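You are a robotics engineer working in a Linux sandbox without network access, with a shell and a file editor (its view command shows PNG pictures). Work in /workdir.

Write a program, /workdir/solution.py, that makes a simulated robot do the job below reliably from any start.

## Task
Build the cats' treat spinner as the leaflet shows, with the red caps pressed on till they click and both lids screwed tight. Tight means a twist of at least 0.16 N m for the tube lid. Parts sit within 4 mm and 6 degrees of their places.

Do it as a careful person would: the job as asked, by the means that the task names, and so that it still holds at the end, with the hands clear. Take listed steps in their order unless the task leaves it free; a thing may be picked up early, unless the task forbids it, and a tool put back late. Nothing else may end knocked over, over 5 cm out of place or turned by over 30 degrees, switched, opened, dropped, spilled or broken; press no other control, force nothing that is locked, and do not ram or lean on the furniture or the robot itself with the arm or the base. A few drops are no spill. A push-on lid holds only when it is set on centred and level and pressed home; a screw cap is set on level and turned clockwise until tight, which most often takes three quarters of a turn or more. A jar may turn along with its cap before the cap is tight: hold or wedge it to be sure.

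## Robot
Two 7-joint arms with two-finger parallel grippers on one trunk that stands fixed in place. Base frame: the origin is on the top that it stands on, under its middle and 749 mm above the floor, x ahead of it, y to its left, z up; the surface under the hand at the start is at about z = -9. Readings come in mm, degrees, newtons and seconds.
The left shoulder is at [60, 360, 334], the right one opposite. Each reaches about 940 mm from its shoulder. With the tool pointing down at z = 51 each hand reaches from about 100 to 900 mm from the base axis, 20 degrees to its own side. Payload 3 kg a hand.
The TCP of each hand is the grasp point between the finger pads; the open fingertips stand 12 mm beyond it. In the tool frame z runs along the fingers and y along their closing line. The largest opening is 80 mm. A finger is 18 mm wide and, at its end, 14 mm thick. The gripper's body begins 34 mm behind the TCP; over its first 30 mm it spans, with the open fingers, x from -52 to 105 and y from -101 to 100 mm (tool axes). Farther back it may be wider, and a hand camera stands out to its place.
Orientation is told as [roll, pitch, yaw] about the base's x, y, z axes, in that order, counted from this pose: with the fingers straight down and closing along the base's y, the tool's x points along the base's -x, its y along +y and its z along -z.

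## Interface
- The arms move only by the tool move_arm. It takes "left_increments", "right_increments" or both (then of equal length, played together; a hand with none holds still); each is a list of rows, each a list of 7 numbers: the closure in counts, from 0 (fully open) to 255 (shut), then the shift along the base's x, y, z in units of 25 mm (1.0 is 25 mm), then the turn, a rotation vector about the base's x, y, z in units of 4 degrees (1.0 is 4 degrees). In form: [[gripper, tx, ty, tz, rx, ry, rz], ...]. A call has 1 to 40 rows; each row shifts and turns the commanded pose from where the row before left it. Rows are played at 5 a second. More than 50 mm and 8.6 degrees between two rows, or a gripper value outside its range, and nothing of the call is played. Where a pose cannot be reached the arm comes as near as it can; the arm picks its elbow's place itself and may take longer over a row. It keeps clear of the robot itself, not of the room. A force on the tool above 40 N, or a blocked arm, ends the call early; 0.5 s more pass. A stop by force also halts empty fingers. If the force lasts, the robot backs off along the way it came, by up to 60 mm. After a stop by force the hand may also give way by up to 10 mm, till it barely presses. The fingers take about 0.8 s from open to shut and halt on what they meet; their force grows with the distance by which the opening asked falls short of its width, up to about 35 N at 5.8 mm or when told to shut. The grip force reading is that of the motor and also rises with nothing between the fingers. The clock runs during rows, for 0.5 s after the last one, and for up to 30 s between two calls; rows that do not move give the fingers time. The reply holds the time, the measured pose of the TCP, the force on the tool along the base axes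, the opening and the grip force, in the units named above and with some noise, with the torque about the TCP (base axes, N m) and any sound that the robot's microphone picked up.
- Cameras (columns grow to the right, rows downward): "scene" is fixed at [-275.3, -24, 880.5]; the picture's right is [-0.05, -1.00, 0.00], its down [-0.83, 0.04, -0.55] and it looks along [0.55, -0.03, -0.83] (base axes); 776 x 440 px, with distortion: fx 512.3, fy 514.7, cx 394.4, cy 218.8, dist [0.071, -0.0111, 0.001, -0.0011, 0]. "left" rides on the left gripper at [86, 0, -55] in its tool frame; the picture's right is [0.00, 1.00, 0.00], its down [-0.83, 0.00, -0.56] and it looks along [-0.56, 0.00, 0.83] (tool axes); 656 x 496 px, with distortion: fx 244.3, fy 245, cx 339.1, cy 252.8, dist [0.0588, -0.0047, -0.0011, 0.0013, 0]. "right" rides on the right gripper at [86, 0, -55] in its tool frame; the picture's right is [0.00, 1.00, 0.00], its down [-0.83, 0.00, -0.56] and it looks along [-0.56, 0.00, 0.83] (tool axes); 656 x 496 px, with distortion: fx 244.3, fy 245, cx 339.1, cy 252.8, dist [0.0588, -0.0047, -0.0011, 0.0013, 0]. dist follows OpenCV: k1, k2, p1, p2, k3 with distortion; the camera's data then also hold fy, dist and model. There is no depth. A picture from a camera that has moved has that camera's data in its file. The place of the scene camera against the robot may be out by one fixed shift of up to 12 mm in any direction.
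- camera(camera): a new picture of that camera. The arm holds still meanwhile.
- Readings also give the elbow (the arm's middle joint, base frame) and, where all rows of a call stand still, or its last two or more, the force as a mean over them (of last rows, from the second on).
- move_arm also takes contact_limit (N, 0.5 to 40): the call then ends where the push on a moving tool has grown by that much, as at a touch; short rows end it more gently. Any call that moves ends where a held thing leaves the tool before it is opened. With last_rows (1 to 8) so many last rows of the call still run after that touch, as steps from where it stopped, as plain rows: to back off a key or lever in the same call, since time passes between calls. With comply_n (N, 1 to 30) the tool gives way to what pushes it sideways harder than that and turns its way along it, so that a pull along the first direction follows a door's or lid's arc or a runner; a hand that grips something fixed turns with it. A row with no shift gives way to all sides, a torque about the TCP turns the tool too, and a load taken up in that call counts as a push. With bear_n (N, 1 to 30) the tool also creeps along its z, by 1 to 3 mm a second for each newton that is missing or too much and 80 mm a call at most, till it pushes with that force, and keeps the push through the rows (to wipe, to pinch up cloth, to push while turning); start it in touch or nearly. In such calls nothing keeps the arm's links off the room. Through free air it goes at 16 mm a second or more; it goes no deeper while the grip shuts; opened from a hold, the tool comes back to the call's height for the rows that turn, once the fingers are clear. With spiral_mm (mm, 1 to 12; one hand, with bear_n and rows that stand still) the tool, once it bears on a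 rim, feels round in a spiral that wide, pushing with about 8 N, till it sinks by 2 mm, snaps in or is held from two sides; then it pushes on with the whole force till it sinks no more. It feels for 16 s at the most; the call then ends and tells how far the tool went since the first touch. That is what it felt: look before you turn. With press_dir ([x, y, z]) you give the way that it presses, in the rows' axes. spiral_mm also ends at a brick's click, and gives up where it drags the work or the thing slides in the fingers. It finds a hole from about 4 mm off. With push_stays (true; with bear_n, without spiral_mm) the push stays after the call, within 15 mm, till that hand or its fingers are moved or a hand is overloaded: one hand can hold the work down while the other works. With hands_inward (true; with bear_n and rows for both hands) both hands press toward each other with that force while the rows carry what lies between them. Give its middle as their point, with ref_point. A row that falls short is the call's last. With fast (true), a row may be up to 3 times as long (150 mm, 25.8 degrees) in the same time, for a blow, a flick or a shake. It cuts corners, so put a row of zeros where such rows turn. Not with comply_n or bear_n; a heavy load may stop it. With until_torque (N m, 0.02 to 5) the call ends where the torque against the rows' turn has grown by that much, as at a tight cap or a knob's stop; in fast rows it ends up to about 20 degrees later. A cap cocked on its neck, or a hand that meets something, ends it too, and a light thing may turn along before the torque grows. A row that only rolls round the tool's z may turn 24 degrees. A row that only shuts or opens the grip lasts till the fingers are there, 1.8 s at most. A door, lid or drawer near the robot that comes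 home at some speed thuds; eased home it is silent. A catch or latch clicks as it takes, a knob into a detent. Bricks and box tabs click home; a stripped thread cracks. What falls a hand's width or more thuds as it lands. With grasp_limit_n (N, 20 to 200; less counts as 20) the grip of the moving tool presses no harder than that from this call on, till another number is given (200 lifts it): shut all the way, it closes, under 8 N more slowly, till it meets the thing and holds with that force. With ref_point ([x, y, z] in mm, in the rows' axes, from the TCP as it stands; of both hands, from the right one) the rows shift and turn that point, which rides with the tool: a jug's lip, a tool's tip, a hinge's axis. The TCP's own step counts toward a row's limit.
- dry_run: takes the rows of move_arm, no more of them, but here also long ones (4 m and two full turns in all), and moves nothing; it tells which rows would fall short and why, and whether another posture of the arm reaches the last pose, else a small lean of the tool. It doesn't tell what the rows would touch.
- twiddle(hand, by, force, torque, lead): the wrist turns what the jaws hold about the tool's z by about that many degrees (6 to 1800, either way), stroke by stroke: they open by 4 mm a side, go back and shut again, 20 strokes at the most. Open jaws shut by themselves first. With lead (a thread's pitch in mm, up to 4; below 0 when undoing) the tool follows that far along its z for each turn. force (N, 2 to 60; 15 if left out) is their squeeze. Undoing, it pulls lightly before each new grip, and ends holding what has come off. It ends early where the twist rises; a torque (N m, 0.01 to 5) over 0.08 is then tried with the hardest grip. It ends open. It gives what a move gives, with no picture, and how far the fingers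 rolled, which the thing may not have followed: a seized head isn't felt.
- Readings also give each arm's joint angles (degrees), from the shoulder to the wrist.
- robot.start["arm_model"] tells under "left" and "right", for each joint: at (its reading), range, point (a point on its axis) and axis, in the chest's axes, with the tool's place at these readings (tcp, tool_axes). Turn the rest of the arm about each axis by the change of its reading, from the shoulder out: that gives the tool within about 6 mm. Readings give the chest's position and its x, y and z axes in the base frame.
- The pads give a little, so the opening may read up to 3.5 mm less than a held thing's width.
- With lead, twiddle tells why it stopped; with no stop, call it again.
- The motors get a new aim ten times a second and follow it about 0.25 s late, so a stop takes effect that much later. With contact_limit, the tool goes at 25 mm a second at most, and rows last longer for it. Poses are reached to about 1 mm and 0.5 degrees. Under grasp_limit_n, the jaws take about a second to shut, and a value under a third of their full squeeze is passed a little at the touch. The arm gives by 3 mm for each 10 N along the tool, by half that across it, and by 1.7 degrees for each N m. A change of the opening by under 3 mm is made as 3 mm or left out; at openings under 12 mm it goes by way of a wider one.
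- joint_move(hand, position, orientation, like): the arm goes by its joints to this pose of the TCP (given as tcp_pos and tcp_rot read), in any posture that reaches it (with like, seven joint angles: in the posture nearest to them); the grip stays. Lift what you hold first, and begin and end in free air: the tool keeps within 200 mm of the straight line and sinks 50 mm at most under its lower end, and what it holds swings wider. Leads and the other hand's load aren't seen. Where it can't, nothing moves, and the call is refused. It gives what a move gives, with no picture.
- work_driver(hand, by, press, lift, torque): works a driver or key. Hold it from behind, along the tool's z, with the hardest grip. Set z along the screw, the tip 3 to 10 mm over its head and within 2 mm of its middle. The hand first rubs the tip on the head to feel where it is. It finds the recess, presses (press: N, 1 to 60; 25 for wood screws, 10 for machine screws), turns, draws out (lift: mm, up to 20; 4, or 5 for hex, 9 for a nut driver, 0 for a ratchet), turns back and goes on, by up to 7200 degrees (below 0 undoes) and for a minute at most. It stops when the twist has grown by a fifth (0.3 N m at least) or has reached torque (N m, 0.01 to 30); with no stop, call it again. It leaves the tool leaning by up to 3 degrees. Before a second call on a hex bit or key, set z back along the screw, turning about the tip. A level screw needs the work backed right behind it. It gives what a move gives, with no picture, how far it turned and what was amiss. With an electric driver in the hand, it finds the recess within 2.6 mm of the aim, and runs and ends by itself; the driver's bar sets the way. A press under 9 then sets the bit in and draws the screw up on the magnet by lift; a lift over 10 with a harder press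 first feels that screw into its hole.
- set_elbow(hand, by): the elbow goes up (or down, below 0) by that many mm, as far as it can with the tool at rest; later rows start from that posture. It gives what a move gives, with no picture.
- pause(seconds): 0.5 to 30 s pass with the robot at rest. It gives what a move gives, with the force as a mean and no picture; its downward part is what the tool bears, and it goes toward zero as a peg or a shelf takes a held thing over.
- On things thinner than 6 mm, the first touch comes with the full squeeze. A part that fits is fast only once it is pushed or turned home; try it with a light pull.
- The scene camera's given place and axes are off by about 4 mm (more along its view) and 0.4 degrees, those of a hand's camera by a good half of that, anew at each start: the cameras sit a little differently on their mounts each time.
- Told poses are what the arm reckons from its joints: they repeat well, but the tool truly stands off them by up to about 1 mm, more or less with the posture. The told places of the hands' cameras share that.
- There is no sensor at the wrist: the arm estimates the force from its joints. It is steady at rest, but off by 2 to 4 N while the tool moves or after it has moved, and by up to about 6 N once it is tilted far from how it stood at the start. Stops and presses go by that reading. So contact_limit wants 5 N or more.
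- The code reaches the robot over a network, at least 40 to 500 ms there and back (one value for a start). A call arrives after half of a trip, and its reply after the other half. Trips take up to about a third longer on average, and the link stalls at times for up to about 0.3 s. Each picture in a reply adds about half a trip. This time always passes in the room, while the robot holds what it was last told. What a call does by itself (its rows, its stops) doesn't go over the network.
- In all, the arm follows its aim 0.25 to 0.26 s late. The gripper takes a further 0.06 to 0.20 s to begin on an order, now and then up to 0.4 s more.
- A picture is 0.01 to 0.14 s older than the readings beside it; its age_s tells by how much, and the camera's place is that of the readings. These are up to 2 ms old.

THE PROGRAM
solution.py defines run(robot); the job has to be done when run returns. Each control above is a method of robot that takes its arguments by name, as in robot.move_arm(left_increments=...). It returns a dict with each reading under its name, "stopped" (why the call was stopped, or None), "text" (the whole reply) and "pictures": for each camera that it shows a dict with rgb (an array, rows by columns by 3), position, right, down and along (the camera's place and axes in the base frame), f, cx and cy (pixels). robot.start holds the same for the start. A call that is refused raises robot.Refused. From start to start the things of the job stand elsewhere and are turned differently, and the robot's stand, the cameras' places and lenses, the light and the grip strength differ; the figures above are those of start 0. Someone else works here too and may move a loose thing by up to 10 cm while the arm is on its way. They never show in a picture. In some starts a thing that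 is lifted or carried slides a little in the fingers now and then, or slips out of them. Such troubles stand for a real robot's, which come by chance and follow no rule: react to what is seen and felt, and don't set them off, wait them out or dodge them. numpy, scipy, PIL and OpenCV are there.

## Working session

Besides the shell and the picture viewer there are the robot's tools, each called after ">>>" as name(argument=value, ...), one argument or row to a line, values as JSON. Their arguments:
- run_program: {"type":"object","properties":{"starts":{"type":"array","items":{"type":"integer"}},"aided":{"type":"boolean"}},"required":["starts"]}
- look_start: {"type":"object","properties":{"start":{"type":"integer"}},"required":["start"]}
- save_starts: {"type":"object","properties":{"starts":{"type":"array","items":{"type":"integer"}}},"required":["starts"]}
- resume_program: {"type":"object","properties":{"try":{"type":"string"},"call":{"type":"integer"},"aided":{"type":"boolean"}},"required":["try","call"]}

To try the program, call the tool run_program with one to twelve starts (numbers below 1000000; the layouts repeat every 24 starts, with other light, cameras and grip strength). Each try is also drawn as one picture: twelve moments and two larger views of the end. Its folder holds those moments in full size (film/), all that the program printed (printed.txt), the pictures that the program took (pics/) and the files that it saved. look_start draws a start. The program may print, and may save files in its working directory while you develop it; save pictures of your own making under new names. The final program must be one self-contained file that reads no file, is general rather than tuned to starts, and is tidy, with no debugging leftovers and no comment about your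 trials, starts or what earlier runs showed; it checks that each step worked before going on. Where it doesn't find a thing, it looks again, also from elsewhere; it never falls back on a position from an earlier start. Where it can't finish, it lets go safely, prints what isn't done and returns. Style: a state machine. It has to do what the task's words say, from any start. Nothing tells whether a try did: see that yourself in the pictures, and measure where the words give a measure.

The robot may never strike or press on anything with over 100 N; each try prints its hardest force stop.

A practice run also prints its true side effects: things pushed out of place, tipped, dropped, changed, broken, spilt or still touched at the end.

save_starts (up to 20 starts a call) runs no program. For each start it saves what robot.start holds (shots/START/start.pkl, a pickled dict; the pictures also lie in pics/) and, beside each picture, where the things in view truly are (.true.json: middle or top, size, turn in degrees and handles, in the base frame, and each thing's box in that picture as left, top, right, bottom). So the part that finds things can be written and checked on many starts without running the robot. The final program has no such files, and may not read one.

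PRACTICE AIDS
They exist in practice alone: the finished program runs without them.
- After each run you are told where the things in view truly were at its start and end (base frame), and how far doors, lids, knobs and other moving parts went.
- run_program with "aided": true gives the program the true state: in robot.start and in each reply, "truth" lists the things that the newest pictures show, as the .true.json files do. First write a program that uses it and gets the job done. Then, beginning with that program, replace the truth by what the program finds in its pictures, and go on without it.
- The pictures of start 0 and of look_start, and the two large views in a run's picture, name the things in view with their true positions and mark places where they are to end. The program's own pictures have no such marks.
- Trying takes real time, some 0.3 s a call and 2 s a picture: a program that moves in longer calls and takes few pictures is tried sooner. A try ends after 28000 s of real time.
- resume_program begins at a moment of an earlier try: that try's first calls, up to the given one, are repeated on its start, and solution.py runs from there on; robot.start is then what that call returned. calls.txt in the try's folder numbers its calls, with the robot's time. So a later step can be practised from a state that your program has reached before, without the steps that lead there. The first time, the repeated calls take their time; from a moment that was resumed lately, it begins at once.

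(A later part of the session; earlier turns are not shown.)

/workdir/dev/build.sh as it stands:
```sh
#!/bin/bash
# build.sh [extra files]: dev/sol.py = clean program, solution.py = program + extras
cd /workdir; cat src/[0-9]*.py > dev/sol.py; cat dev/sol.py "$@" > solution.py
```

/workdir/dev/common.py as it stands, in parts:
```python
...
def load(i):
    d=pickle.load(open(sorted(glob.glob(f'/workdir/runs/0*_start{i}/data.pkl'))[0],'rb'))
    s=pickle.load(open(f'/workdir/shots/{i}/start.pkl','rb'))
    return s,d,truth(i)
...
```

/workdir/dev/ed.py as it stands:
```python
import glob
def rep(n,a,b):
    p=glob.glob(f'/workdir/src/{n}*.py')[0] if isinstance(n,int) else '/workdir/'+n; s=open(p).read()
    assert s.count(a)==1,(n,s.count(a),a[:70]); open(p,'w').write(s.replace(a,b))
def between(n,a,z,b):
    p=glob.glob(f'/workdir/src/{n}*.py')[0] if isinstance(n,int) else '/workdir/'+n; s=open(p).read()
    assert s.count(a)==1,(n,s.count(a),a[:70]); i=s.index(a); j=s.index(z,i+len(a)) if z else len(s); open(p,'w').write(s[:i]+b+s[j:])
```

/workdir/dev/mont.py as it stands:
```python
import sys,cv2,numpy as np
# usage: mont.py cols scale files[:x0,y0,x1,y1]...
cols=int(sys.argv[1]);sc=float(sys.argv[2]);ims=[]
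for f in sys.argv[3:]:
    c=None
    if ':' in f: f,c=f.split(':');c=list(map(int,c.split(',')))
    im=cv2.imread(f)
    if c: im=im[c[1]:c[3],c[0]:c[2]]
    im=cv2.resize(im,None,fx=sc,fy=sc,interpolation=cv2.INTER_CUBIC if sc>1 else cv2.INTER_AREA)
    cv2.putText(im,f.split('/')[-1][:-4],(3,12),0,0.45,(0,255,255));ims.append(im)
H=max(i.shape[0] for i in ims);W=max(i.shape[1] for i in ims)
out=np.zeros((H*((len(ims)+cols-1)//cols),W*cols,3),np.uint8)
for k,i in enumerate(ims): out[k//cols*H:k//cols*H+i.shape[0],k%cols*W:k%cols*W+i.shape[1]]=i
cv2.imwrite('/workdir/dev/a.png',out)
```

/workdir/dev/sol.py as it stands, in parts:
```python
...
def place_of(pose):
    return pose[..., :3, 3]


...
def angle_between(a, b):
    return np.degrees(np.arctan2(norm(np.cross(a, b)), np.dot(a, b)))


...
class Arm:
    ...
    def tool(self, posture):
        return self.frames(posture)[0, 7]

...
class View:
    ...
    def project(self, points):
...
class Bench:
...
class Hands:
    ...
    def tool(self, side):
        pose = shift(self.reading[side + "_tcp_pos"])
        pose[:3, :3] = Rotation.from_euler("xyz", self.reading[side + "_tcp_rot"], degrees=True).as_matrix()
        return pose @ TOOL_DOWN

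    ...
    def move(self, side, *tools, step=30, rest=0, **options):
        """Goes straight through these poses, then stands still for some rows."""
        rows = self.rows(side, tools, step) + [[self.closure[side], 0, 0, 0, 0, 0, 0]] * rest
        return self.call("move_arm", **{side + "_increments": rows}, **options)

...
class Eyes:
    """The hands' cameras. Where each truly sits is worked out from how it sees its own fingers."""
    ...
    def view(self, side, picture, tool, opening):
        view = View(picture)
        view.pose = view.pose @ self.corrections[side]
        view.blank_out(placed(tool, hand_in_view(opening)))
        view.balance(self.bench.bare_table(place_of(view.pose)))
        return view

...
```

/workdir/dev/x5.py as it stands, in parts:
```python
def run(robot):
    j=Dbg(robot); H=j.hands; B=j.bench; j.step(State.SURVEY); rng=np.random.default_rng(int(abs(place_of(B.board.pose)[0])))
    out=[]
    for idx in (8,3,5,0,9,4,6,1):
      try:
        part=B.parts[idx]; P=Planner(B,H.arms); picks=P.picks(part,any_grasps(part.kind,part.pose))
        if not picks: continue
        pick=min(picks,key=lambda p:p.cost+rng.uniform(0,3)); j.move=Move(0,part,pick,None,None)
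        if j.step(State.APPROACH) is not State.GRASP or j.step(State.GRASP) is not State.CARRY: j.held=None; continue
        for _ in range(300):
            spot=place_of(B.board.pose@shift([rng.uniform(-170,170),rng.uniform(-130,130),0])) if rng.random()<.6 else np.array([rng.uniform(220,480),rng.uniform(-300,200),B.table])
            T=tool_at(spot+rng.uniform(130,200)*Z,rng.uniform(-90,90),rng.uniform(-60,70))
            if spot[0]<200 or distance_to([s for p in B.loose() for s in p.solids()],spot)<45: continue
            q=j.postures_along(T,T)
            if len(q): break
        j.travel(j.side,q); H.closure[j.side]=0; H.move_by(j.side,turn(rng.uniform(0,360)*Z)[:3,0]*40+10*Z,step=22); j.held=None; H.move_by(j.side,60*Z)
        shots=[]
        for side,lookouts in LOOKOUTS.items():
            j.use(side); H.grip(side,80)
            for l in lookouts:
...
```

>>> run_program(
  starts=[1,12,19,5],
  aided=true,
)

```text
start 1: the program crashed; ended at 306 s after 148 calls; force stops 0; side effects: none; picture: runs/026_start1/film.png
truly, at the start (base frame, mm): spinner board middle [461.0, -145.0, 13.0], turned -69.0 degrees; slotted upright middle [180.0, 178.0, 4.0], turned -14.0 degrees; slotted upright middle [337.0, 115.0, 4.0], turned 4.0 degrees; slotted upright middle [261.0, -87.0, 4.0], turned 25.0 degrees; treat tube middle [413.0, -370.0, 44.0], turned -92.0 degrees; treat tube middle [482.0, -557.0, 44.0], turned 73.0 degrees; end cap middle [585.0, 181.0, 5.0], turned -65.0 degrees; end cap middle [393.0, 309.0, 5.0], turned 15.0 degrees; end cap middle [331.0, 311.0, 5.0], turned 119.0 degrees; tube lid middle [556.0, -411.0, 4.0], turned 28.0 degrees; tube lid middle [278.0, -278.0, 4.0], turned -171.0 degrees; leaflet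 middle [742.0, -372.0, 129.0], turned -72.0 degrees
truly, at the end (base frame, mm): spinner board middle [461.0, -145.0, 13.0], turned -69.0 degrees; slotted upright middle [180.0, 178.0, 4.0], turned -14.0 degrees; slotted upright middle [337.0, 115.0, 4.0], turned 4.0 degrees; slotted upright middle [261.0, -86.0, 4.0], turned 25.0 degrees; treat tube middle [456.0, -171.0, 71.0], turned -48.0 degrees; treat tube middle [482.0, -557.0, 44.0], turned 73.0 degrees; end cap middle [262.0, -172.0, 5.0], turned 75.0 degrees; tube lid middle [278.0, -278.0, 4.0], turned -171.0 degrees
Traceback (most recent call last):
  File "solution.py", line 1736, in run
    j.travel(j.side,q); H.closure[j.side]=0; H.move_by(j.side,turn(rng.uniform(0,360)*Z)[:3,0]*40+10*Z,step=22); j.held=None; H.move_by(j.side,60*Z)
                                             ~~~~~~~~~^^^^^^^^^^^^^^^^^^^^^^^^^^^^^^^^^^^^^^^^^^^^^^^^^^^^^^^^^
  File "solution.py", line 1011, in move_by
    return self.move(side, shift(offset) @ self.tool(side), **options)
           ~~~~~~~~~^^^^^^^^^^^^^^^^^^^^^^^^^^^^^^^^^^^^^^^^^^^^^^^^^^
  File "solution.py", line 1008, in move
    return self.call("move_arm", **{side + "_increments": rows}, **options)
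           ~~~~~~~~~^^^^^^^^^^^^^^^^^^^^^^^^^^^^^^^^^^^^^^^^^^^^^^^^^^^^^^^
  File "solution.py", line 1674, in c
    if ex or 'contact_limit' in k or 'bear_n' in k: log('    #%d'%s.n,control,place_of(H.tool(s.side)),'F',np.array(R[s.side+'_wrist_force']),'o',H.opening(s.side),'h %.1f'%s.height_over_goal() if s.held is not None else '',ex)
                                                                                                                                                                             ~~~~~~~~~~~~~~~~~~^^
  File "solution.py", line 1403, in height_over_goal
    return (place_of(self.tool() @ self.held) - place_of(self.goal()))[2]
                                                ~~~~~~~~^^^^^^^^^^^^^
  File "solution.py", line 44, in place_of
    return pose[..., :3, 3]
           ~~~~^^^^^^^^^^^^
TypeError: 'NoneType' object is not subscriptable

start 12: the program crashed; ended at 103 s after 46 calls; force stops 0; side effects: ws tube0 is still touched; picture: runs/026_start12/film.png
truly, at the start (base frame, mm): spinner board middle [375.0, -143.0, 12.0], turned 18.0 degrees; slotted upright middle [284.0, 262.0, 3.0], turned -15.0 degrees; slotted upright middle [295.0, 168.0, 3.0], turned 3.0 degrees; slotted upright middle [297.0, 77.0, 3.0], turned -2.0 degrees; treat tube middle [624.0, -68.0, 43.0], turned 27.0 degrees; treat tube middle [451.0, -438.0, 43.0], turned 115.0 degrees; end cap middle [576.0, 327.0, 4.0], turned -59.0 degrees; end cap middle [435.0, 89.0, 4.0], turned -54.0 degrees; end cap middle [618.0, 26.0, 4.0], turned 41.0 degrees; tube lid middle [185.0, -203.0, 3.0], turned -163.0 degrees; tube lid middle [365.0, -437.0, 3.0], turned 2.0 degrees; leaflet middle [700.0, -363.0, 128.0], turned -89.0 degrees
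truly, at the end (base frame, mm): spinner board middle [375.0, -143.0, 12.0], turned 18.0 degrees; slotted upright middle [284.0, 262.0, 3.0], turned -15.0 degrees; slotted upright middle [295.0, 168.0, 3.0], turned 3.0 degrees; slotted upright middle [297.0, 77.0, 3.0], turned -2.0 degrees; treat tube middle [623.0, -68.0, 158.0], turned 27.0 degrees; treat tube middle [451.0, -438.0, 43.0], turned 115.0 degrees; end cap middle [576.0, 327.0, 4.0], turned -59.0 degrees; end cap middle [435.0, 89.0, 4.0], turned -54.0 degrees; end cap middle [618.0, 26.0, 4.0], turned 41.0 degrees; tube lid middle [202.0, -129.0, 3.0], turned -166.0 degrees; tube lid middle [365.0, -437.0, 3.0], turned 2.0 degrees; leaflet middle [700.0, -363.0, 128.0], turned -89.0 degrees
Traceback (most recent call last):
  File "solution.py", line 1729, in run
    if j.step(State.APPROACH) is not State.GRASP or j.step(State.GRASP) is not State.CARRY: j.held=None; continue
                                                    ~~~~~~^^^^^^^^^^^^^
  File "solution.py", line 1697, in step
    new=Job.step(s,state); m=s.move; x=''
  File "solution.py", line 1380, in step
    return getattr(self, state.name.lower())()
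           ~~~~~~~~~~~~~~~~~~~~~~~~~~~~~~~~~^^
  File "solution.py", line 1543, in grasp
    self.go(*way_down(tool, self.move.pick.lift)[1::-1], step=15)
    ~~~~~~~^^^^^^^^^^^^^^^^^^^^^^^^^^^^^^^^^^^^^^^^^^^^^^^^^^^^^^
  File "solution.py", line 1441, in go
    if not self.hands.move(self.side, *tools, **options):
           ~~~~~~~~~~~~~~~^^^^^^^^^^^^^^^^^^^^^^^^^^^^^^
  File "solution.py", line 1008, in move
    return self.call("move_arm", **{side + "_increments": rows}, **options)
           ~~~~~~~~~^^^^^^^^^^^^^^^^^^^^^^^^^^^^^^^^^^^^^^^^^^^^^^^^^^^^^^^
  File "solution.py", line 1674, in c
    if ex or 'contact_limit' in k or 'bear_n' in k: log('    #%d'%s.n,control,place_of(H.tool(s.side)),'F',np.array(R[s.side+'_wrist_force']),'o',H.opening(s.side),'h %.1f'%s.height_over_goal() if s.held is not None else '',ex)
                                                                                                                                                                             ~~~~~~~~~~~~~~~~~~^^
  File "solution.py", line 1403, in height_over_goal
    return (place_of(self.tool() @ self.held) - place_of(self.goal()))[2]
                                                ~~~~~~~~^^^^^^^^^^^^^
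  File "solution.py", line 44, in place_of
    return pose[..., :3, 3]
           ~~~~^^^^^^^^^^^^
TypeError: 'NoneType' object is not subscriptable

start 19: the program crashed; ended at 74 s after 37 calls; force stops 0; side effects: none; picture: runs/026_start19/film.png
truly, at the start (base frame, mm): spinner board middle [350.0, -190.0, 7.0], turned 26.0 degrees; slotted upright middle [118.0, 126.0, -1.0], turned 20.0 degrees; slotted upright middle [147.0, 3.0, -1.0], turned 44.0 degrees; slotted upright middle [261.0, -1.0, -1.0], turned 68.0 degrees; treat tube middle [458.0, -358.0, 38.0], turned 109.0 degrees; treat tube middle [708.0, -395.0, 38.0], turned 56.0 degrees; end cap middle [296.0, 198.0, -1.0], turned 139.0 degrees; end cap middle [356.0, 249.0, -1.0], turned 140.0 degrees; end cap middle [463.0, -24.0, -1.0], turned 43.0 degrees; tube lid middle [516.0, -262.0, -1.0], turned -72.0 degrees; tube lid middle [619.0, -334.0, -1.0], turned 54.0 degrees; leaflet middle [760.0, -111.0, 123.0], turned -48.0 degrees
truly, at the end (base frame, mm): spinner board middle [350.0, -190.0, 7.0], turned 26.0 degrees; slotted upright middle [118.0, 126.0, -1.0], turned 20.0 degrees; slotted upright middle [145.0, 4.0, -1.0], turned 45.0 degrees; slotted upright middle [261.0, -1.0, -1.0], turned 68.0 degrees; treat tube middle [458.0, -358.0, 38.0], turned 109.0 degrees; treat tube middle [708.0, -395.0, 38.0], turned 56.0 degrees; end cap middle [296.0, 198.0, -1.0], turned 139.0 degrees; end cap middle [356.0, 249.0, -1.0], turned 140.0 degrees; end cap middle [463.0, -24.0, -1.0], turned 43.0 degrees; tube lid middle [195.0, -34.0, 3.0], turned -79.0 degrees; tube lid middle [619.0, -334.0, -1.0], turned 54.0 degrees
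Traceback (most recent call last):
  File "solution.py", line 1736, in run
    j.travel(j.side,q); H.closure[j.side]=0; H.move_by(j.side,turn(rng.uniform(0,360)*Z)[:3,0]*40+10*Z,step=22); j.held=None; H.move_by(j.side,60*Z)
                                             ~~~~~~~~~^^^^^^^^^^^^^^^^^^^^^^^^^^^^^^^^^^^^^^^^^^^^^^^^^^^^^^^^^
  File "solution.py", line 1011, in move_by
    return self.move(side, shift(offset) @ self.tool(side), **options)
           ~~~~~~~~~^^^^^^^^^^^^^^^^^^^^^^^^^^^^^^^^^^^^^^^^^^^^^^^^^^
  File "solution.py", line 1008, in move
    return self.call("move_arm", **{side + "_increments": rows}, **options)
           ~~~~~~~~~^^^^^^^^^^^^^^^^^^^^^^^^^^^^^^^^^^^^^^^^^^^^^^^^^^^^^^^
  File "solution.py", line 1674, in c
    if ex or 'contact_limit' in k or 'bear_n' in k: log('    #%d'%s.n,control,place_of(H.tool(s.side)),'F',np.array(R[s.side+'_wrist_force']),'o',H.opening(s.side),'h %.1f'%s.height_over_goal() if s.held is not None else '',ex)
                                                                                                                                                                             ~~~~~~~~~~~~~~~~~~^^
  File "solution.py", line 1403, in height_over_goal
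    return (place_of(self.tool() @ self.held) - place_of(self.goal()))[2]
                                                ~~~~~~~~^^^^^^^^^^^^^
  File "solution.py", line 44, in place_of
    return pose[..., :3, 3]
           ~~~~^^^^^^^^^^^^
TypeError: 'NoneType' object is not subscriptable

start 5: the program crashed; ended at 76 s after 38 calls; force stops 0; side effects: none; picture: runs/026_start5/film.png
truly, at the start (base frame, mm): spinner board middle [349.0, -229.0, 7.0], turned 22.0 degrees; slotted upright middle [128.0, 154.0, -2.0], turned 14.0 degrees; slotted upright middle [188.0, 87.0, -2.0], turned 35.0 degrees; slotted upright middle [151.0, -56.0, -2.0], turned 56.0 degrees; treat tube middle [597.0, -324.0, 38.0], turned -162.0 degrees; treat tube middle [520.0, -419.0, 38.0], turned -84.0 degrees; end cap middle [518.0, 98.0, -1.0], turned 14.0 degrees; end cap middle [353.0, 63.0, -1.0], turned 33.0 degrees; end cap middle [344.0, 207.0, -1.0], turned -9.0 degrees; tube lid middle [304.0, -69.0, -1.0], turned -156.0 degrees; tube lid middle [451.0, -499.0, -1.0], turned -147.0 degrees; leaflet middle [702.0, -153.0, 123.0], turned -53.0 degrees
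truly, at the end (base frame, mm): spinner board middle [349.0, -229.0, 7.0], turned 22.0 degrees; slotted upright middle [128.0, 154.0, -2.0], turned 14.0 degrees; slotted upright middle [188.0, 87.0, -2.0], turned 35.0 degrees; slotted upright middle [151.0, -56.0, -2.0], turned 56.0 degrees; treat tube middle [597.0, -324.0, 38.0], turned -162.0 degrees; treat tube middle [520.0, -419.0, 38.0], turned -84.0 degrees; end cap middle [518.0, 98.0, -1.0], turned 14.0 degrees; end cap middle [353.0, 63.0, -1.0], turned 33.0 degrees; end cap middle [344.0, 207.0, -1.0], turned -9.0 degrees; tube lid middle [51.0, -221.0, 17.0], turned -170.0 degrees; tube lid middle [451.0, -499.0, -1.0], turned -147.0 degrees
Traceback (most recent call last):
  File "solution.py", line 1736, in run
    j.travel(j.side,q); H.closure[j.side]=0; H.move_by(j.side,turn(rng.uniform(0,360)*Z)[:3,0]*40+10*Z,step=22); j.held=None; H.move_by(j.side,60*Z)
                                             ~~~~~~~~~^^^^^^^^^^^^^^^^^^^^^^^^^^^^^^^^^^^^^^^^^^^^^^^^^^^^^^^^^
  File "solution.py", line 1011, in move_by
    return self.move(side, shift(offset) @ self.tool(side), **options)
           ~~~~~~~~~^^^^^^^^^^^^^^^^^^^^^^^^^^^^^^^^^^^^^^^^^^^^^^^^^^
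  File "solution.py", line 1008, in move
    return self.call("move_arm", **{side + "_increments": rows}, **options)
           ~~~~~~~~~^^^^^^^^^^^^^^^^^^^^^^^^^^^^^^^^^^^^^^^^^^^^^^^^^^^^^^^
  File "solution.py", line 1674, in c
    if ex or 'contact_limit' in k or 'bear_n' in k: log('    #%d'%s.n,control,place_of(H.tool(s.side)),'F',np.array(R[s.side+'_wrist_force']),'o',H.opening(s.side),'h %.1f'%s.height_over_goal() if s.held is not None else '',ex)
                                                                                                                                                                             ~~~~~~~~~~~~~~~~~~^^
  File "solution.py", line 1403, in height_over_goal
    return (place_of(self.tool() @ self.held) - place_of(self.goal()))[2]
                                                ~~~~~~~~^^^^^^^^^^^^^
  File "solution.py", line 44, in place_of
    return pose[..., :3, 3]
           ~~~~^^^^^^^^^^^^
TypeError: 'NoneType' object is not subscriptable
```

```bash
cd /workdir/dev && for i in 1 12 19 5; do grep -hE "DROP|ERR|SETBACK" ../runs/026_start$i/log.txt | sed 's/\.0//g; s/DROP //' | tr '\n' ';'; echo; done; cat >> common.py <<'EOF'
def fallen(i,run='026'):
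    for d in pickle.load(open(f'/workdir/runs/{run}_start{i}/fallen.pkl','rb')):
        B=Bench(); B.table,B.wall=d['table'],d['wall']
        for t,x in zip(B.things,d['things']): t.__dict__.update(x)
        E=Eyes(None,B); E.corrections=d['cor']
        yield B,B.parts[d['idx']],d['truth'],[E.view(s,*sh) for s,sh,_ in d['shots']],[E.view(s,*sh) for s,sh,_ in d['close']]
def crop(v,c,mm=60,size=200):
    p=v.project(np.array(c,float)); r=mm*245/norm(place_of(v.pose)-c)
    return cv2.resize(cv2.getRectSubPix(v.rgb.astype(np.float32),(int(2*r),int(2*r)),tuple(p)).clip(0,255).astype(np.uint8)[...,::-1],(size,size),interpolation=cv2.INTER_CUBIC)
EOF
python - <<'EOF'
from common import *
ims=[]
for i in (1,12,19,5):
    for B,p,t,vs,cs in fallen(i):
        if cs: ims.append(crop(cs[0],t['centre'],{'lid':45,'cap':45}.get(p.kind,85),170))
while len(ims)%8: ims.append(0*ims[0])
cv2.imwrite('a.png',np.vstack([np.hstack(ims[k:k+8]) for k in range(0,len(ims),8)]))
EOF
```

```text
lid ([595, -283, 21], 142, 90);tube ([456, -171, 71], -48, 0);


Traceback (most recent call last):
  File "<stdin>", line 4, in <module>
  File "/workdir/dev/common.py", line 55, in fallen
    for d in pickle.load(open(f'/workdir/runs/{run}_start{i}/fallen.pkl','rb')):
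                         ~~~~^^^^^^^^^^^^^^^^^^^^^^^^^^^^^^^^^^^^^^^^^^^^^^^^^
FileNotFoundError: [Errno 2] No such file or directory: '/workdir/runs/026_start12/fallen.pkl'
```

View /workdir/dev/a.png

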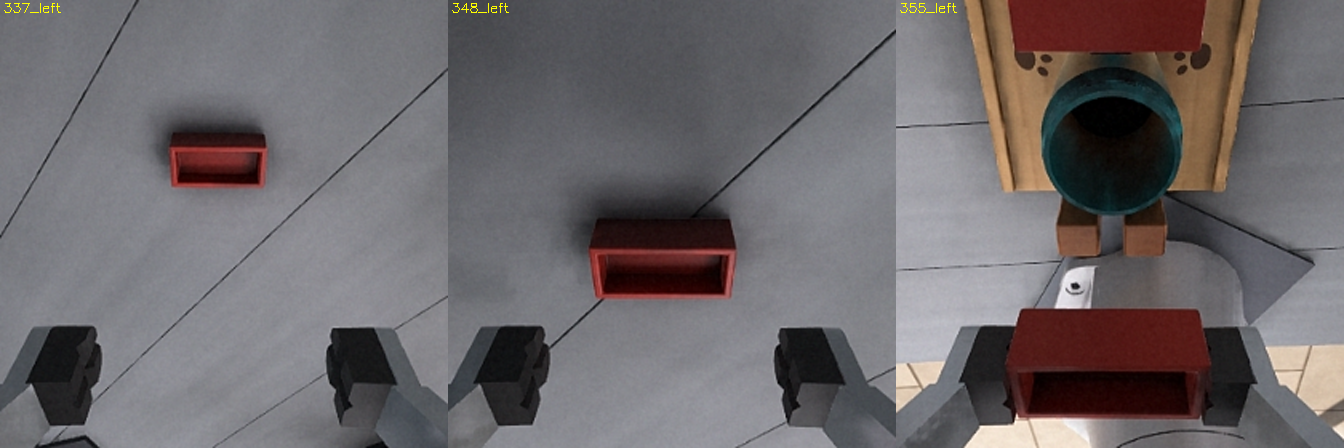

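```bash
cd /workdir/dev && python - <<'EOF'
from ed import *
rep('dev/dbg.py',"if s.held is not None else '',ex)","if s.held is not None and s.move.goal is not None and s.bench.board.pose is not None else '',ex)")
rep('dev/x5.py',"rng.uniform(-60,70))","rng.uniform(-60,70)*(.3 if idx==8 else 1))")
rep('dev/x5.py',"pick=min(picks,key=lambda p:p.cost+rng.uniform(0,3))","pick=min(picks,key=lambda p:p.cost+rng.uniform(0,3)-(idx in(9,4,6))*angle_between(p.tool[:3,2],-Z)/9)")
EOF
./build.sh dev/dbg.py dev/x5.py
```

```text
(no output)
```

>>> run_program(
  starts=[1,12,19],
  aided=true,
)

```text
start 1: the program ran to its end; ended at 919 s after 473 calls; force stops 0; side effects: none; picture: runs/027_start1/film.png
truly, at the start (base frame, mm): spinner board middle [461.0, -145.0, 13.0], turned -69.0 degrees; slotted upright middle [180.0, 178.0, 4.0], turned -14.0 degrees; slotted upright middle [337.0, 115.0, 4.0], turned 4.0 degrees; slotted upright middle [261.0, -87.0, 4.0], turned 25.0 degrees; treat tube middle [413.0, -370.0, 44.0], turned -92.0 degrees; treat tube middle [482.0, -557.0, 44.0], turned 73.0 degrees; end cap middle [585.0, 181.0, 5.0], turned -65.0 degrees; end cap middle [393.0, 309.0, 5.0], turned 15.0 degrees; end cap middle [331.0, 311.0, 5.0], turned 119.0 degrees; tube lid middle [556.0, -411.0, 4.0], turned 28.0 degrees; tube lid middle [278.0, -278.0, 4.0], turned -171.0 degrees; leaflet middle [742.0, -372.0, 129.0], turned -72.0 degrees
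truly, at the end (base frame, mm): spinner board middle [461.0, -145.0, 13.0], turned -69.0 degrees; slotted upright middle [180.0, 178.0, 4.0], turned -14.0 degrees; slotted upright middle [305.0, -125.0, 4.0], turned -65.0 degrees; slotted upright middle [498.0, -215.0, 34.0], turned 22.0 degrees; treat tube middle [471.0, -64.0, 71.0], turned -65.0 degrees; treat tube middle [643.0, -121.0, 18.0], turned 107.0 degrees; end cap middle [407.0, 43.0, 5.0], turned -180.0 degrees; end cap middle [393.0, 309.0, 5.0], turned 15.0 degrees; end cap middle [181.0, 47.0, 5.0], turned -93.0 degrees; tube lid middle [593.0, -218.0, 40.0], turned 80.0 degrees; tube lid middle [10.0, -151.0, 4.0], turned -84.0 degrees

start 12: the program ran to its end; ended at 637 s after 381 calls; force stops 0; side effects: none; picture: runs/027_start12/film.png
truly, at the start (base frame, mm): spinner board middle [375.0, -143.0, 12.0], turned 18.0 degrees; slotted upright middle [284.0, 262.0, 3.0], turned -15.0 degrees; slotted upright middle [295.0, 168.0, 3.0], turned 3.0 degrees; slotted upright middle [297.0, 77.0, 3.0], turned -2.0 degrees; treat tube middle [624.0, -68.0, 43.0], turned 27.0 degrees; treat tube middle [451.0, -438.0, 43.0], turned 115.0 degrees; end cap middle [576.0, 327.0, 4.0], turned -59.0 degrees; end cap middle [435.0, 89.0, 4.0], turned -54.0 degrees; end cap middle [618.0, 26.0, 4.0], turned 41.0 degrees; tube lid middle [185.0, -203.0, 3.0], turned -163.0 degrees; tube lid middle [365.0, -437.0, 3.0], turned 2.0 degrees; leaflet middle [700.0, -363.0, 128.0], turned -89.0 degrees
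truly, at the end (base frame, mm):

start 19: the program ran to its end; ended at 614 s after 390 calls; force stops 0; side effects: none; picture: runs/027_start19/film.png
truly, at the start (base frame, mm): spinner board middle [350.0, -190.0, 7.0], turned 26.0 degrees; slotted upright middle [118.0, 126.0, -1.0], turned 20.0 degrees; slotted upright middle [147.0, 3.0, -1.0], turned 44.0 degrees; slotted upright middle [261.0, -1.0, -1.0], turned 68.0 degrees; treat tube middle [458.0, -358.0, 38.0], turned 109.0 degrees; treat tube middle [708.0, -395.0, 38.0], turned 56.0 degrees; end cap middle [296.0, 198.0, -1.0], turned 139.0 degrees; end cap middle [356.0, 249.0, -1.0], turned 140.0 degrees; end cap middle [463.0, -24.0, -1.0], turned 43.0 degrees; tube lid middle [516.0, -262.0, -1.0], turned -72.0 degrees; tube lid middle [619.0, -334.0, -1.0], turned 54.0 degrees; leaflet middle [760.0, -111.0, 123.0], turned -48.0 degrees
truly, at the end (base frame, mm): spinner board middle [350.0, -190.0, 7.0], turned 26.0 degrees; slotted upright middle [118.0, 126.0, -1.0], turned 20.0 degrees; slotted upright middle [495.0, -268.0, -1.0], turned 12.0 degrees; slotted upright middle [392.0, -96.0, 32.0], turned 116.0 degrees; treat tube middle [267.0, -200.0, 65.0], turned 161.0 degrees; treat tube middle [380.0, -157.0, 39.0], turned 51.0 degrees; end cap middle [270.0, 259.0, -1.0], turned 142.0 degrees; end cap middle [164.0, -322.0, -1.0], turned -14.0 degrees; end cap middle [463.0, -24.0, -1.0], turned 43.0 degrees; tube lid middle [371.0, -16.0, -1.0], turned -52.0 degrees; tube lid middle [376.0, 322.0, -1.0], turned 159.0 degrees; leaflet middle [760.0, -111.0, 123.0], turned -48.0 degrees
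```

```bash
cd /workdir/dev && for i in 1 12 19; do grep -hE "DROP|ERR|SETBACK" ../runs/027_start$i/log.txt | sed 's/\.0//g; s/DROP //' | tr '\n' ';'; echo; done; sed -i "s/run='026'/run='027'/" common.py; python - <<'EOF'
from common import *
ims=[]
for i in (1,12,19):
    for B,p,t,vs,cs in fallen(i):
        if cs: ims.append(crop(cs[0],t['centre'],{'lid':45,'cap':45}.get(p.kind,85),170))
while len(ims)%8: ims.append(0*ims[0])
cv2.imwrite('a.png',np.vstack([np.hstack(ims[k:k+8]) for k in range(0,len(ims),8)]))
EOF
```

```text
lid ([593, -218, 40], 80, 35);tube ([471, -64, 71], -65, 0);cap ([407, 43, 5], -180, 180);upright ([498, -215, 34], 21, 88);lid ([10, -151, 4], -84, 0);ERR the left arm finds no way;tube ([643, -121, 18], 107, 90);cap ([181, 47, 5], -93, 180);ERR the left arm finds no way;upright ([305, -125, 4], -65, 90);
lid ([242, 27, 3], 66, 0);tube ([434, 67, 17], 131, 90);cap ([586, -145, 6], -49, 90);upright ([325, -312, 3], -158, 90);lid None;tube None;upright None;
lid ([371, -16, -1], -52, 180);tube ([267, -200, 65], 161, 0);upright ([495, -268, -1], 12, 90);lid ([376, 322, -1], 159, 180);tube ([381, -155, 40], 51, 90);ERR the right arm finds no way;upright ([392, -96, 32], 116, 86);
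```

View /workdir/dev/a.png

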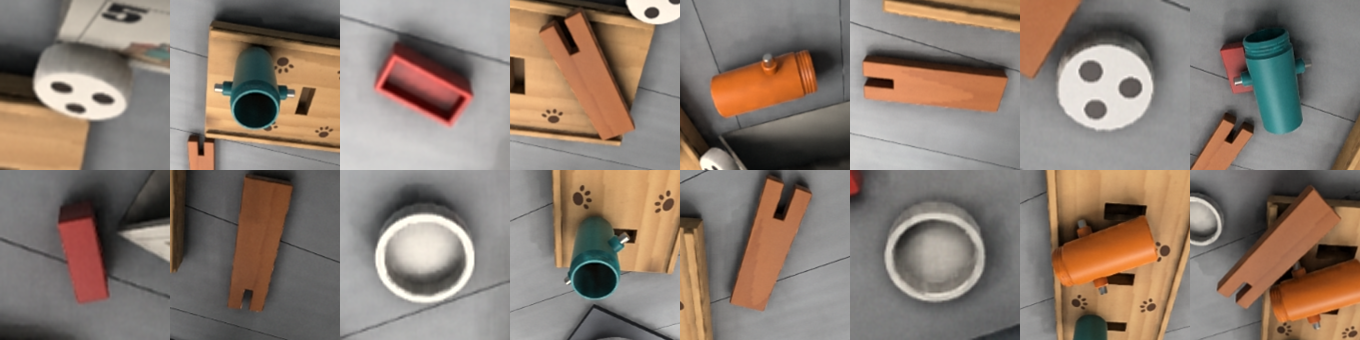

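```bash
cd /workdir/dev && ./L 027_start12 | tail -22 | cut -c1-170; ./L 027_start1 | grep -B3 ERR | cut -c1-200; ls ../runs/027_start12/pics | tail -3;  ls ../runs/027_start12/film
```

```text
 #354 mv [294.5 167.7 10.8] F [-0.3 -1.8 1.1] o 55.6 ['head pan, tilt: [-8.2, 59.4]']
 #355 mv [294.6 167.7 10.8] F [0.2 -2.7 1.4] o 39.5 ['head pan, tilt: [-8.2, 59.4]']
 #356 mv [294.6 167.7 125. ] F [-0.5 -4.3 -0.3] o 39.5 ['head pan, tilt: [-8.2, 59.4]']
 #357 joint_move [492.3 -186.3 186. ] F [2.5 -2.7 1.6] o 39.5 ['head pan, tilt: [-8.2, 59.4]']
 #358 mv [480.4 -148. 195.4] F [1.9 -2.6 1.1] o 79.6 ['head pan, tilt: [-8.2, 59.4]', 'heard: thud']
 #359 mv [480. -148.1 255.9] F [0.3 -2.2 2.3] o 79.6 ['head pan, tilt: [-8.2, 59.4]']
 #360 joint_move [349.7 -330. 430.3] F [0.7 0.4 -1.3] o 79.6 ['head pan, tilt: [-8.2, 59.4]']
 #361 pause [350. -329.8 430.1] F [0.5 0.5 -1.5] o 79.6 ['head pan, tilt: [-8.2, 59.4]']
 #363 joint_move [379.7 -520.1 430. ] F [-0.7 -1.2 0.5] o 79.6 ['head pan, tilt: [-8.2, 59.4]']
 #364 pause [379.8 -519.7 430. ] F [-0.8 -1.3 0.4] o 79.6 ['head pan, tilt: [-8.2, 59.4]']
 #366 joint_move [380.1 -150.7 430. ] F [-1.2 0.4 0.7] o 79.6 ['head pan, tilt: [-8.2, 59.4]']
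 #367 pause [380.1 -150.7 430. ] F [-1.2 0.5 0.5] o 79.6 ['head pan, tilt: [-8.2, 59.4]']
 #369 joint_move [270.3 -110.4 399.6] F [0.7 -2.1 -0.6] o 79.6 ['head pan, tilt: [-8.2, 59.4]']
 #370 pause [270.5 -110.4 399.6] F [0.9 -1.9 -0.8] o 79.6 ['head pan, tilt: [-8.2, 59.4]']
 #372 joint_move [180.5 -305. 704.7] F [-2.1 -1.8 1.5] o 79.6 ['head pan, tilt: [-8.2, 59.4]']
 #373 joint_move [349.4 169.6 440.1] F [-1.2 0.1 0.9] o 79.6 ['head pan, tilt: [-8.2, 59.4]']
 #374 pause [349.4 169.8 440.3] F [-1.2 0. 0.8] o 79.6 ['head pan, tilt: [-8.2, 59.4]']
 #376 joint_move [379.8 60. 430.3] F [-1.9 2.2 -1.4] o 79.6 ['head pan, tilt: [-8.2, 59.4]']
 #377 pause [379.8 60.2 430.1] F [-1.3 1.8 -1.2] o 79.6 ['head pan, tilt: [-8.2, 59.4]']
 #379 joint_move [249.6 110.4 399.9] F [0.2 -1.1 -1.3] o 79.6 ['head pan, tilt: [-8.2, 59.4]']
 #380 pause [249.8 110.3 400. ] F [0.2 -1.1 -1.4] o 79.6 ['head pan, tilt: [-8.2, 59.4]']
DROP upright None
 #306 REFUSED left [10 -131 154] [53 11 42 138 -13 34 15] [63 -34 1 140 -17 92 -44] it found no way there; nothing moved
 #306 REFUSED left [10 -131 154] [34 16 60 138 -24 36 23] [63 -34 1 140 -17 92 -44] it found no way there; nothing moved
 #306 REFUSED left [10 -131 154] [27 22 67 137 -33 39 29] [63 -34 1 140 -17 92 -44] it found no way there; nothing moved
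ERR the left arm finds no way
--
 #396 REFUSED left [181 67 155] [-48 60 101 164 -71 64 25] [-46 65 98 161 -74 69 -35] it found no way there; nothing moved
 #397 REFUSED left [181 67 155] [-45 73 98 164 -77 76 28] [-52 62 104 156 -66 78 -14] it found no way there; nothing moved
 #397 REFUSED left [181 67 155] [-51 52 104 165 -66 56 22] [-52 62 104 156 -66 78 -14] it found no way there; nothing moved
ERR the left arm finds no way
422_left.png
425_left.json
425_left.png
00_0s.png
01_24s.png
02_61s.png
03_90s.png
04_114s.png
05_161s.png
06_216s.png
07_271s.png
08_336s.png
09_417s.png
10_531s.png
11_637s.png
```

```bash
cd /workdir/dev && grep -m1 -n "head pan" ../runs/027_start12/log.txt | cut -c1-150; grep -c "head pan" ../runs/02[57]*/log.txt | tr '\n' ' '; python - <<'EOF'
import pickle
S=pickle.load(open('/workdir/runs/027_start12/states.pkl','rb'))
print([(k[1],len(v[3])) for k,v in S.items() if isinstance(k,tuple) and k[0]=='look'][40::3])
for i in range(24):
    s=pickle.load(open(f'/workdir/shots/{i}/start.pkl','rb')); print(i,s.get('head pan, tilt',''),list(s['pictures']) if set(s['pictures'])!={'scene','left','right'} else '',end=';')
EOF
python mont.py 3 0.6 ../runs/027_start12/pics/425_left.png ../runs/027_start12/pics/422_left.png ../runs/027_start12/film/11_637s.png
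```

```text
1:    #1 move_arm [ 643.6 -262.4  325.3] F [0.  0.3 0.2] o 80.1  ['head pan, tilt: [-8.2, 59.4]']
../runs/025_start10/log.txt:0 ../runs/025_start6/log.txt:0 ../runs/025_start7/log.txt:0 ../runs/025_start9/log.txt:0 ../runs/027_start1/log.txt:0 ../runs/027_start12/log.txt:289 ../runs/027_start19/log.txt:0 [(167, 11), (177, 11), (186, 12), (199, 12), (214, 11), (233, 11), (243, 11), (252, 12), (266, 12), (288, 0), (297, 0), (307, 0), (325, 0), (334, 0), (344, 0)]
0  ;1  ;2  ;3  ;4  ;5  ;6  ;7  ;8  ;9  ;10  ;11  ;12 [-8.2, 59.4] ;13  ;14  ;15  ;16  ;17  ;18  ;19  ;20  ;21  ;22  ;23  ;
```

View /workdir/dev/a.png

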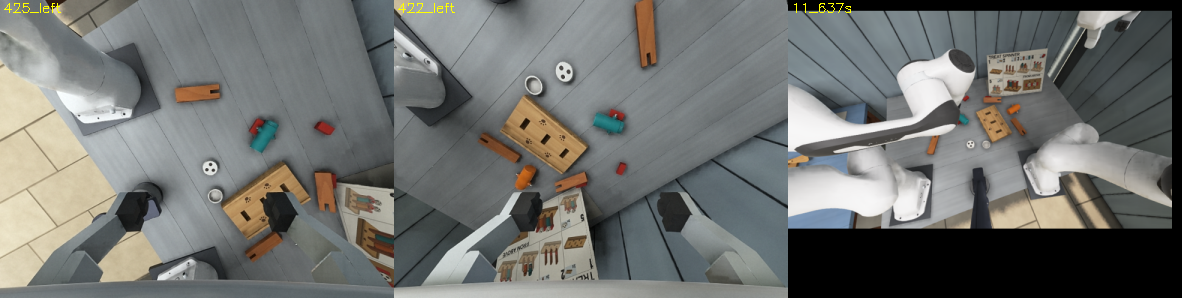

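```bash
cd /workdir/dev
python - <<'EOF'
from common import *
np.set_printoptions(precision=1)
for r in ('025_start9','025_start6','025_start7','025_start10'):
    S=pickle.load(open(f'/workdir/runs/{r}/states.pkl','rb')); ks=sorted(k for k in S if isinstance(k,int))
    for a,b in zip(ks,ks[1:]):
        s=S[a]['side']
        if S[a]['state']=='PRESS': print(r[-2:],'press',[(round(S['call',n][2][s+'_tcp_pos'][2]-S['call',a][2][s+'_tcp_pos'][2],1),round(S['call',n][2][s+'_wrist_force'][2]),S['call',n][2].get('heard','')) for n in range(a,b+1)])
        if S[a]['state']=='SCREW': print(r[-2:],'screw',[(S['call',n][2]['fingers rolled'],(S['call',n][2]['stopped'] or '')[:90]) for n in range(a+1,b+1) if S['call',n][0]=='twiddle'])
EOF
./L 025_start9 | grep -E "held" | sed -E 's/.*ag//' | cut -c1-60 | tr '\n' ' ' | sed -E "s/err\[[^]]*\]//g; s/tilt[0-9]* ?[a-z]* ?[^ ]*//g; s/'//g" | cut -c1-1200
```

```text
t9 press [(0.0, 3, ''), (-0.7, 12, ''), (-1.7, 16, 'snap'), (-1.7, 0, '')]
t9 press [(0.0, 7, ''), (-0.1, 14, ''), (-1.1, 18, 'snap'), (-1.1, 0, '')]
t9 press [(0.0, 2, ''), (-0.3, 11, ''), (-0.5, 18, ''), (-1.4, 21, 'snap'), (-1.3, 1, '')]
t9 screw [(54.0, ''), (54.0, ''), (54.0, ''), (54.0, ''), (54.0, ''), (54.0, ''), (54.0, ''), (54.0, ''), (54.0, ''), (54.0, ''), (35.0, 'the twist at the wrist rose to the torque asked for'), (8.0, 'the twist at the wrist rose to the torque asked for')]
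t9 screw [(54.0, ''), (54.0, ''), (54.0, ''), (54.0, ''), (54.0, ''), (54.0, ''), (54.0, ''), (54.0, ''), (54.0, ''), (54.0, ''), (35.0, 'the twist at the wrist rose to the torque asked for'), (8.0, 'the twist at the wrist rose to the torque asked for')]
t6 press [(0.0, 2, ''), (-0.4, 9, ''), (-1.3, 13, 'snap'), (-1.3, 0, '')]
t6 press [(0.0, 2, ''), (-0.3, 13, ''), (-1.4, 20, 'snap'), (-1.2, -1, '')]
t7 press [(0.0, 9, ''), (-0.5, 16, ''), (-1.4, 23, 'snap'), (-1.2, 1, '')]
t7 press [(0.0, 7, ''), (-0.2, 16, ''), (-1.1, 20, 'snap'), (-1.0, 1, '')]
10 press [(0.0, 5, ''), (-1.0, 15, 'snap'), (-1.0, 0, '')]
10 press [(0.0, 2, 'snap'), (0.0, 13, ''), (0.0, 20, ''), (-0.1, 25, ''), (-0.2, 27, '')]
 #35 mv [385.8 98.7 56.6] F [-0.9 -1.7 -0.6] o 0.0 h -15.5 [ #35 66s GRASP (5) SETBACK a move ended early: the held thing  [0.94/116, 0.87/46]   0.  [0.86/116, 0.92/97]   -  [0.92/116, 0.92/101]    [0.92/116, 0.98/133]    [0.86/116, 0.94/128]    [0.88/116, 0.95/156]    [0.80/240, 0.87/456]     [0.72/239, 0.84/359]    [0.92/169, 0.84/206]    [0.76/238, 0.74/650]    [0.65/237, 0.77/399]    [0.93/45, 0.75/636]    [0.91/45, 0.83/550]     [0.89/45, 0.84/554]     [0.98/45, 0.80/574]     [0.91/45, 0.86/471]    [0.92/74, 0.97/39]   0  [1.00/42, 0.79/395]     [0.98/44, 0.63/311]     [0.86/154, 0.86/499]    [0.89/153, 0.88/527]    [0.80/153, 0.75/576]    [0.83/154, 0.75/440]    [0.84/153, 0.74/428]   
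```

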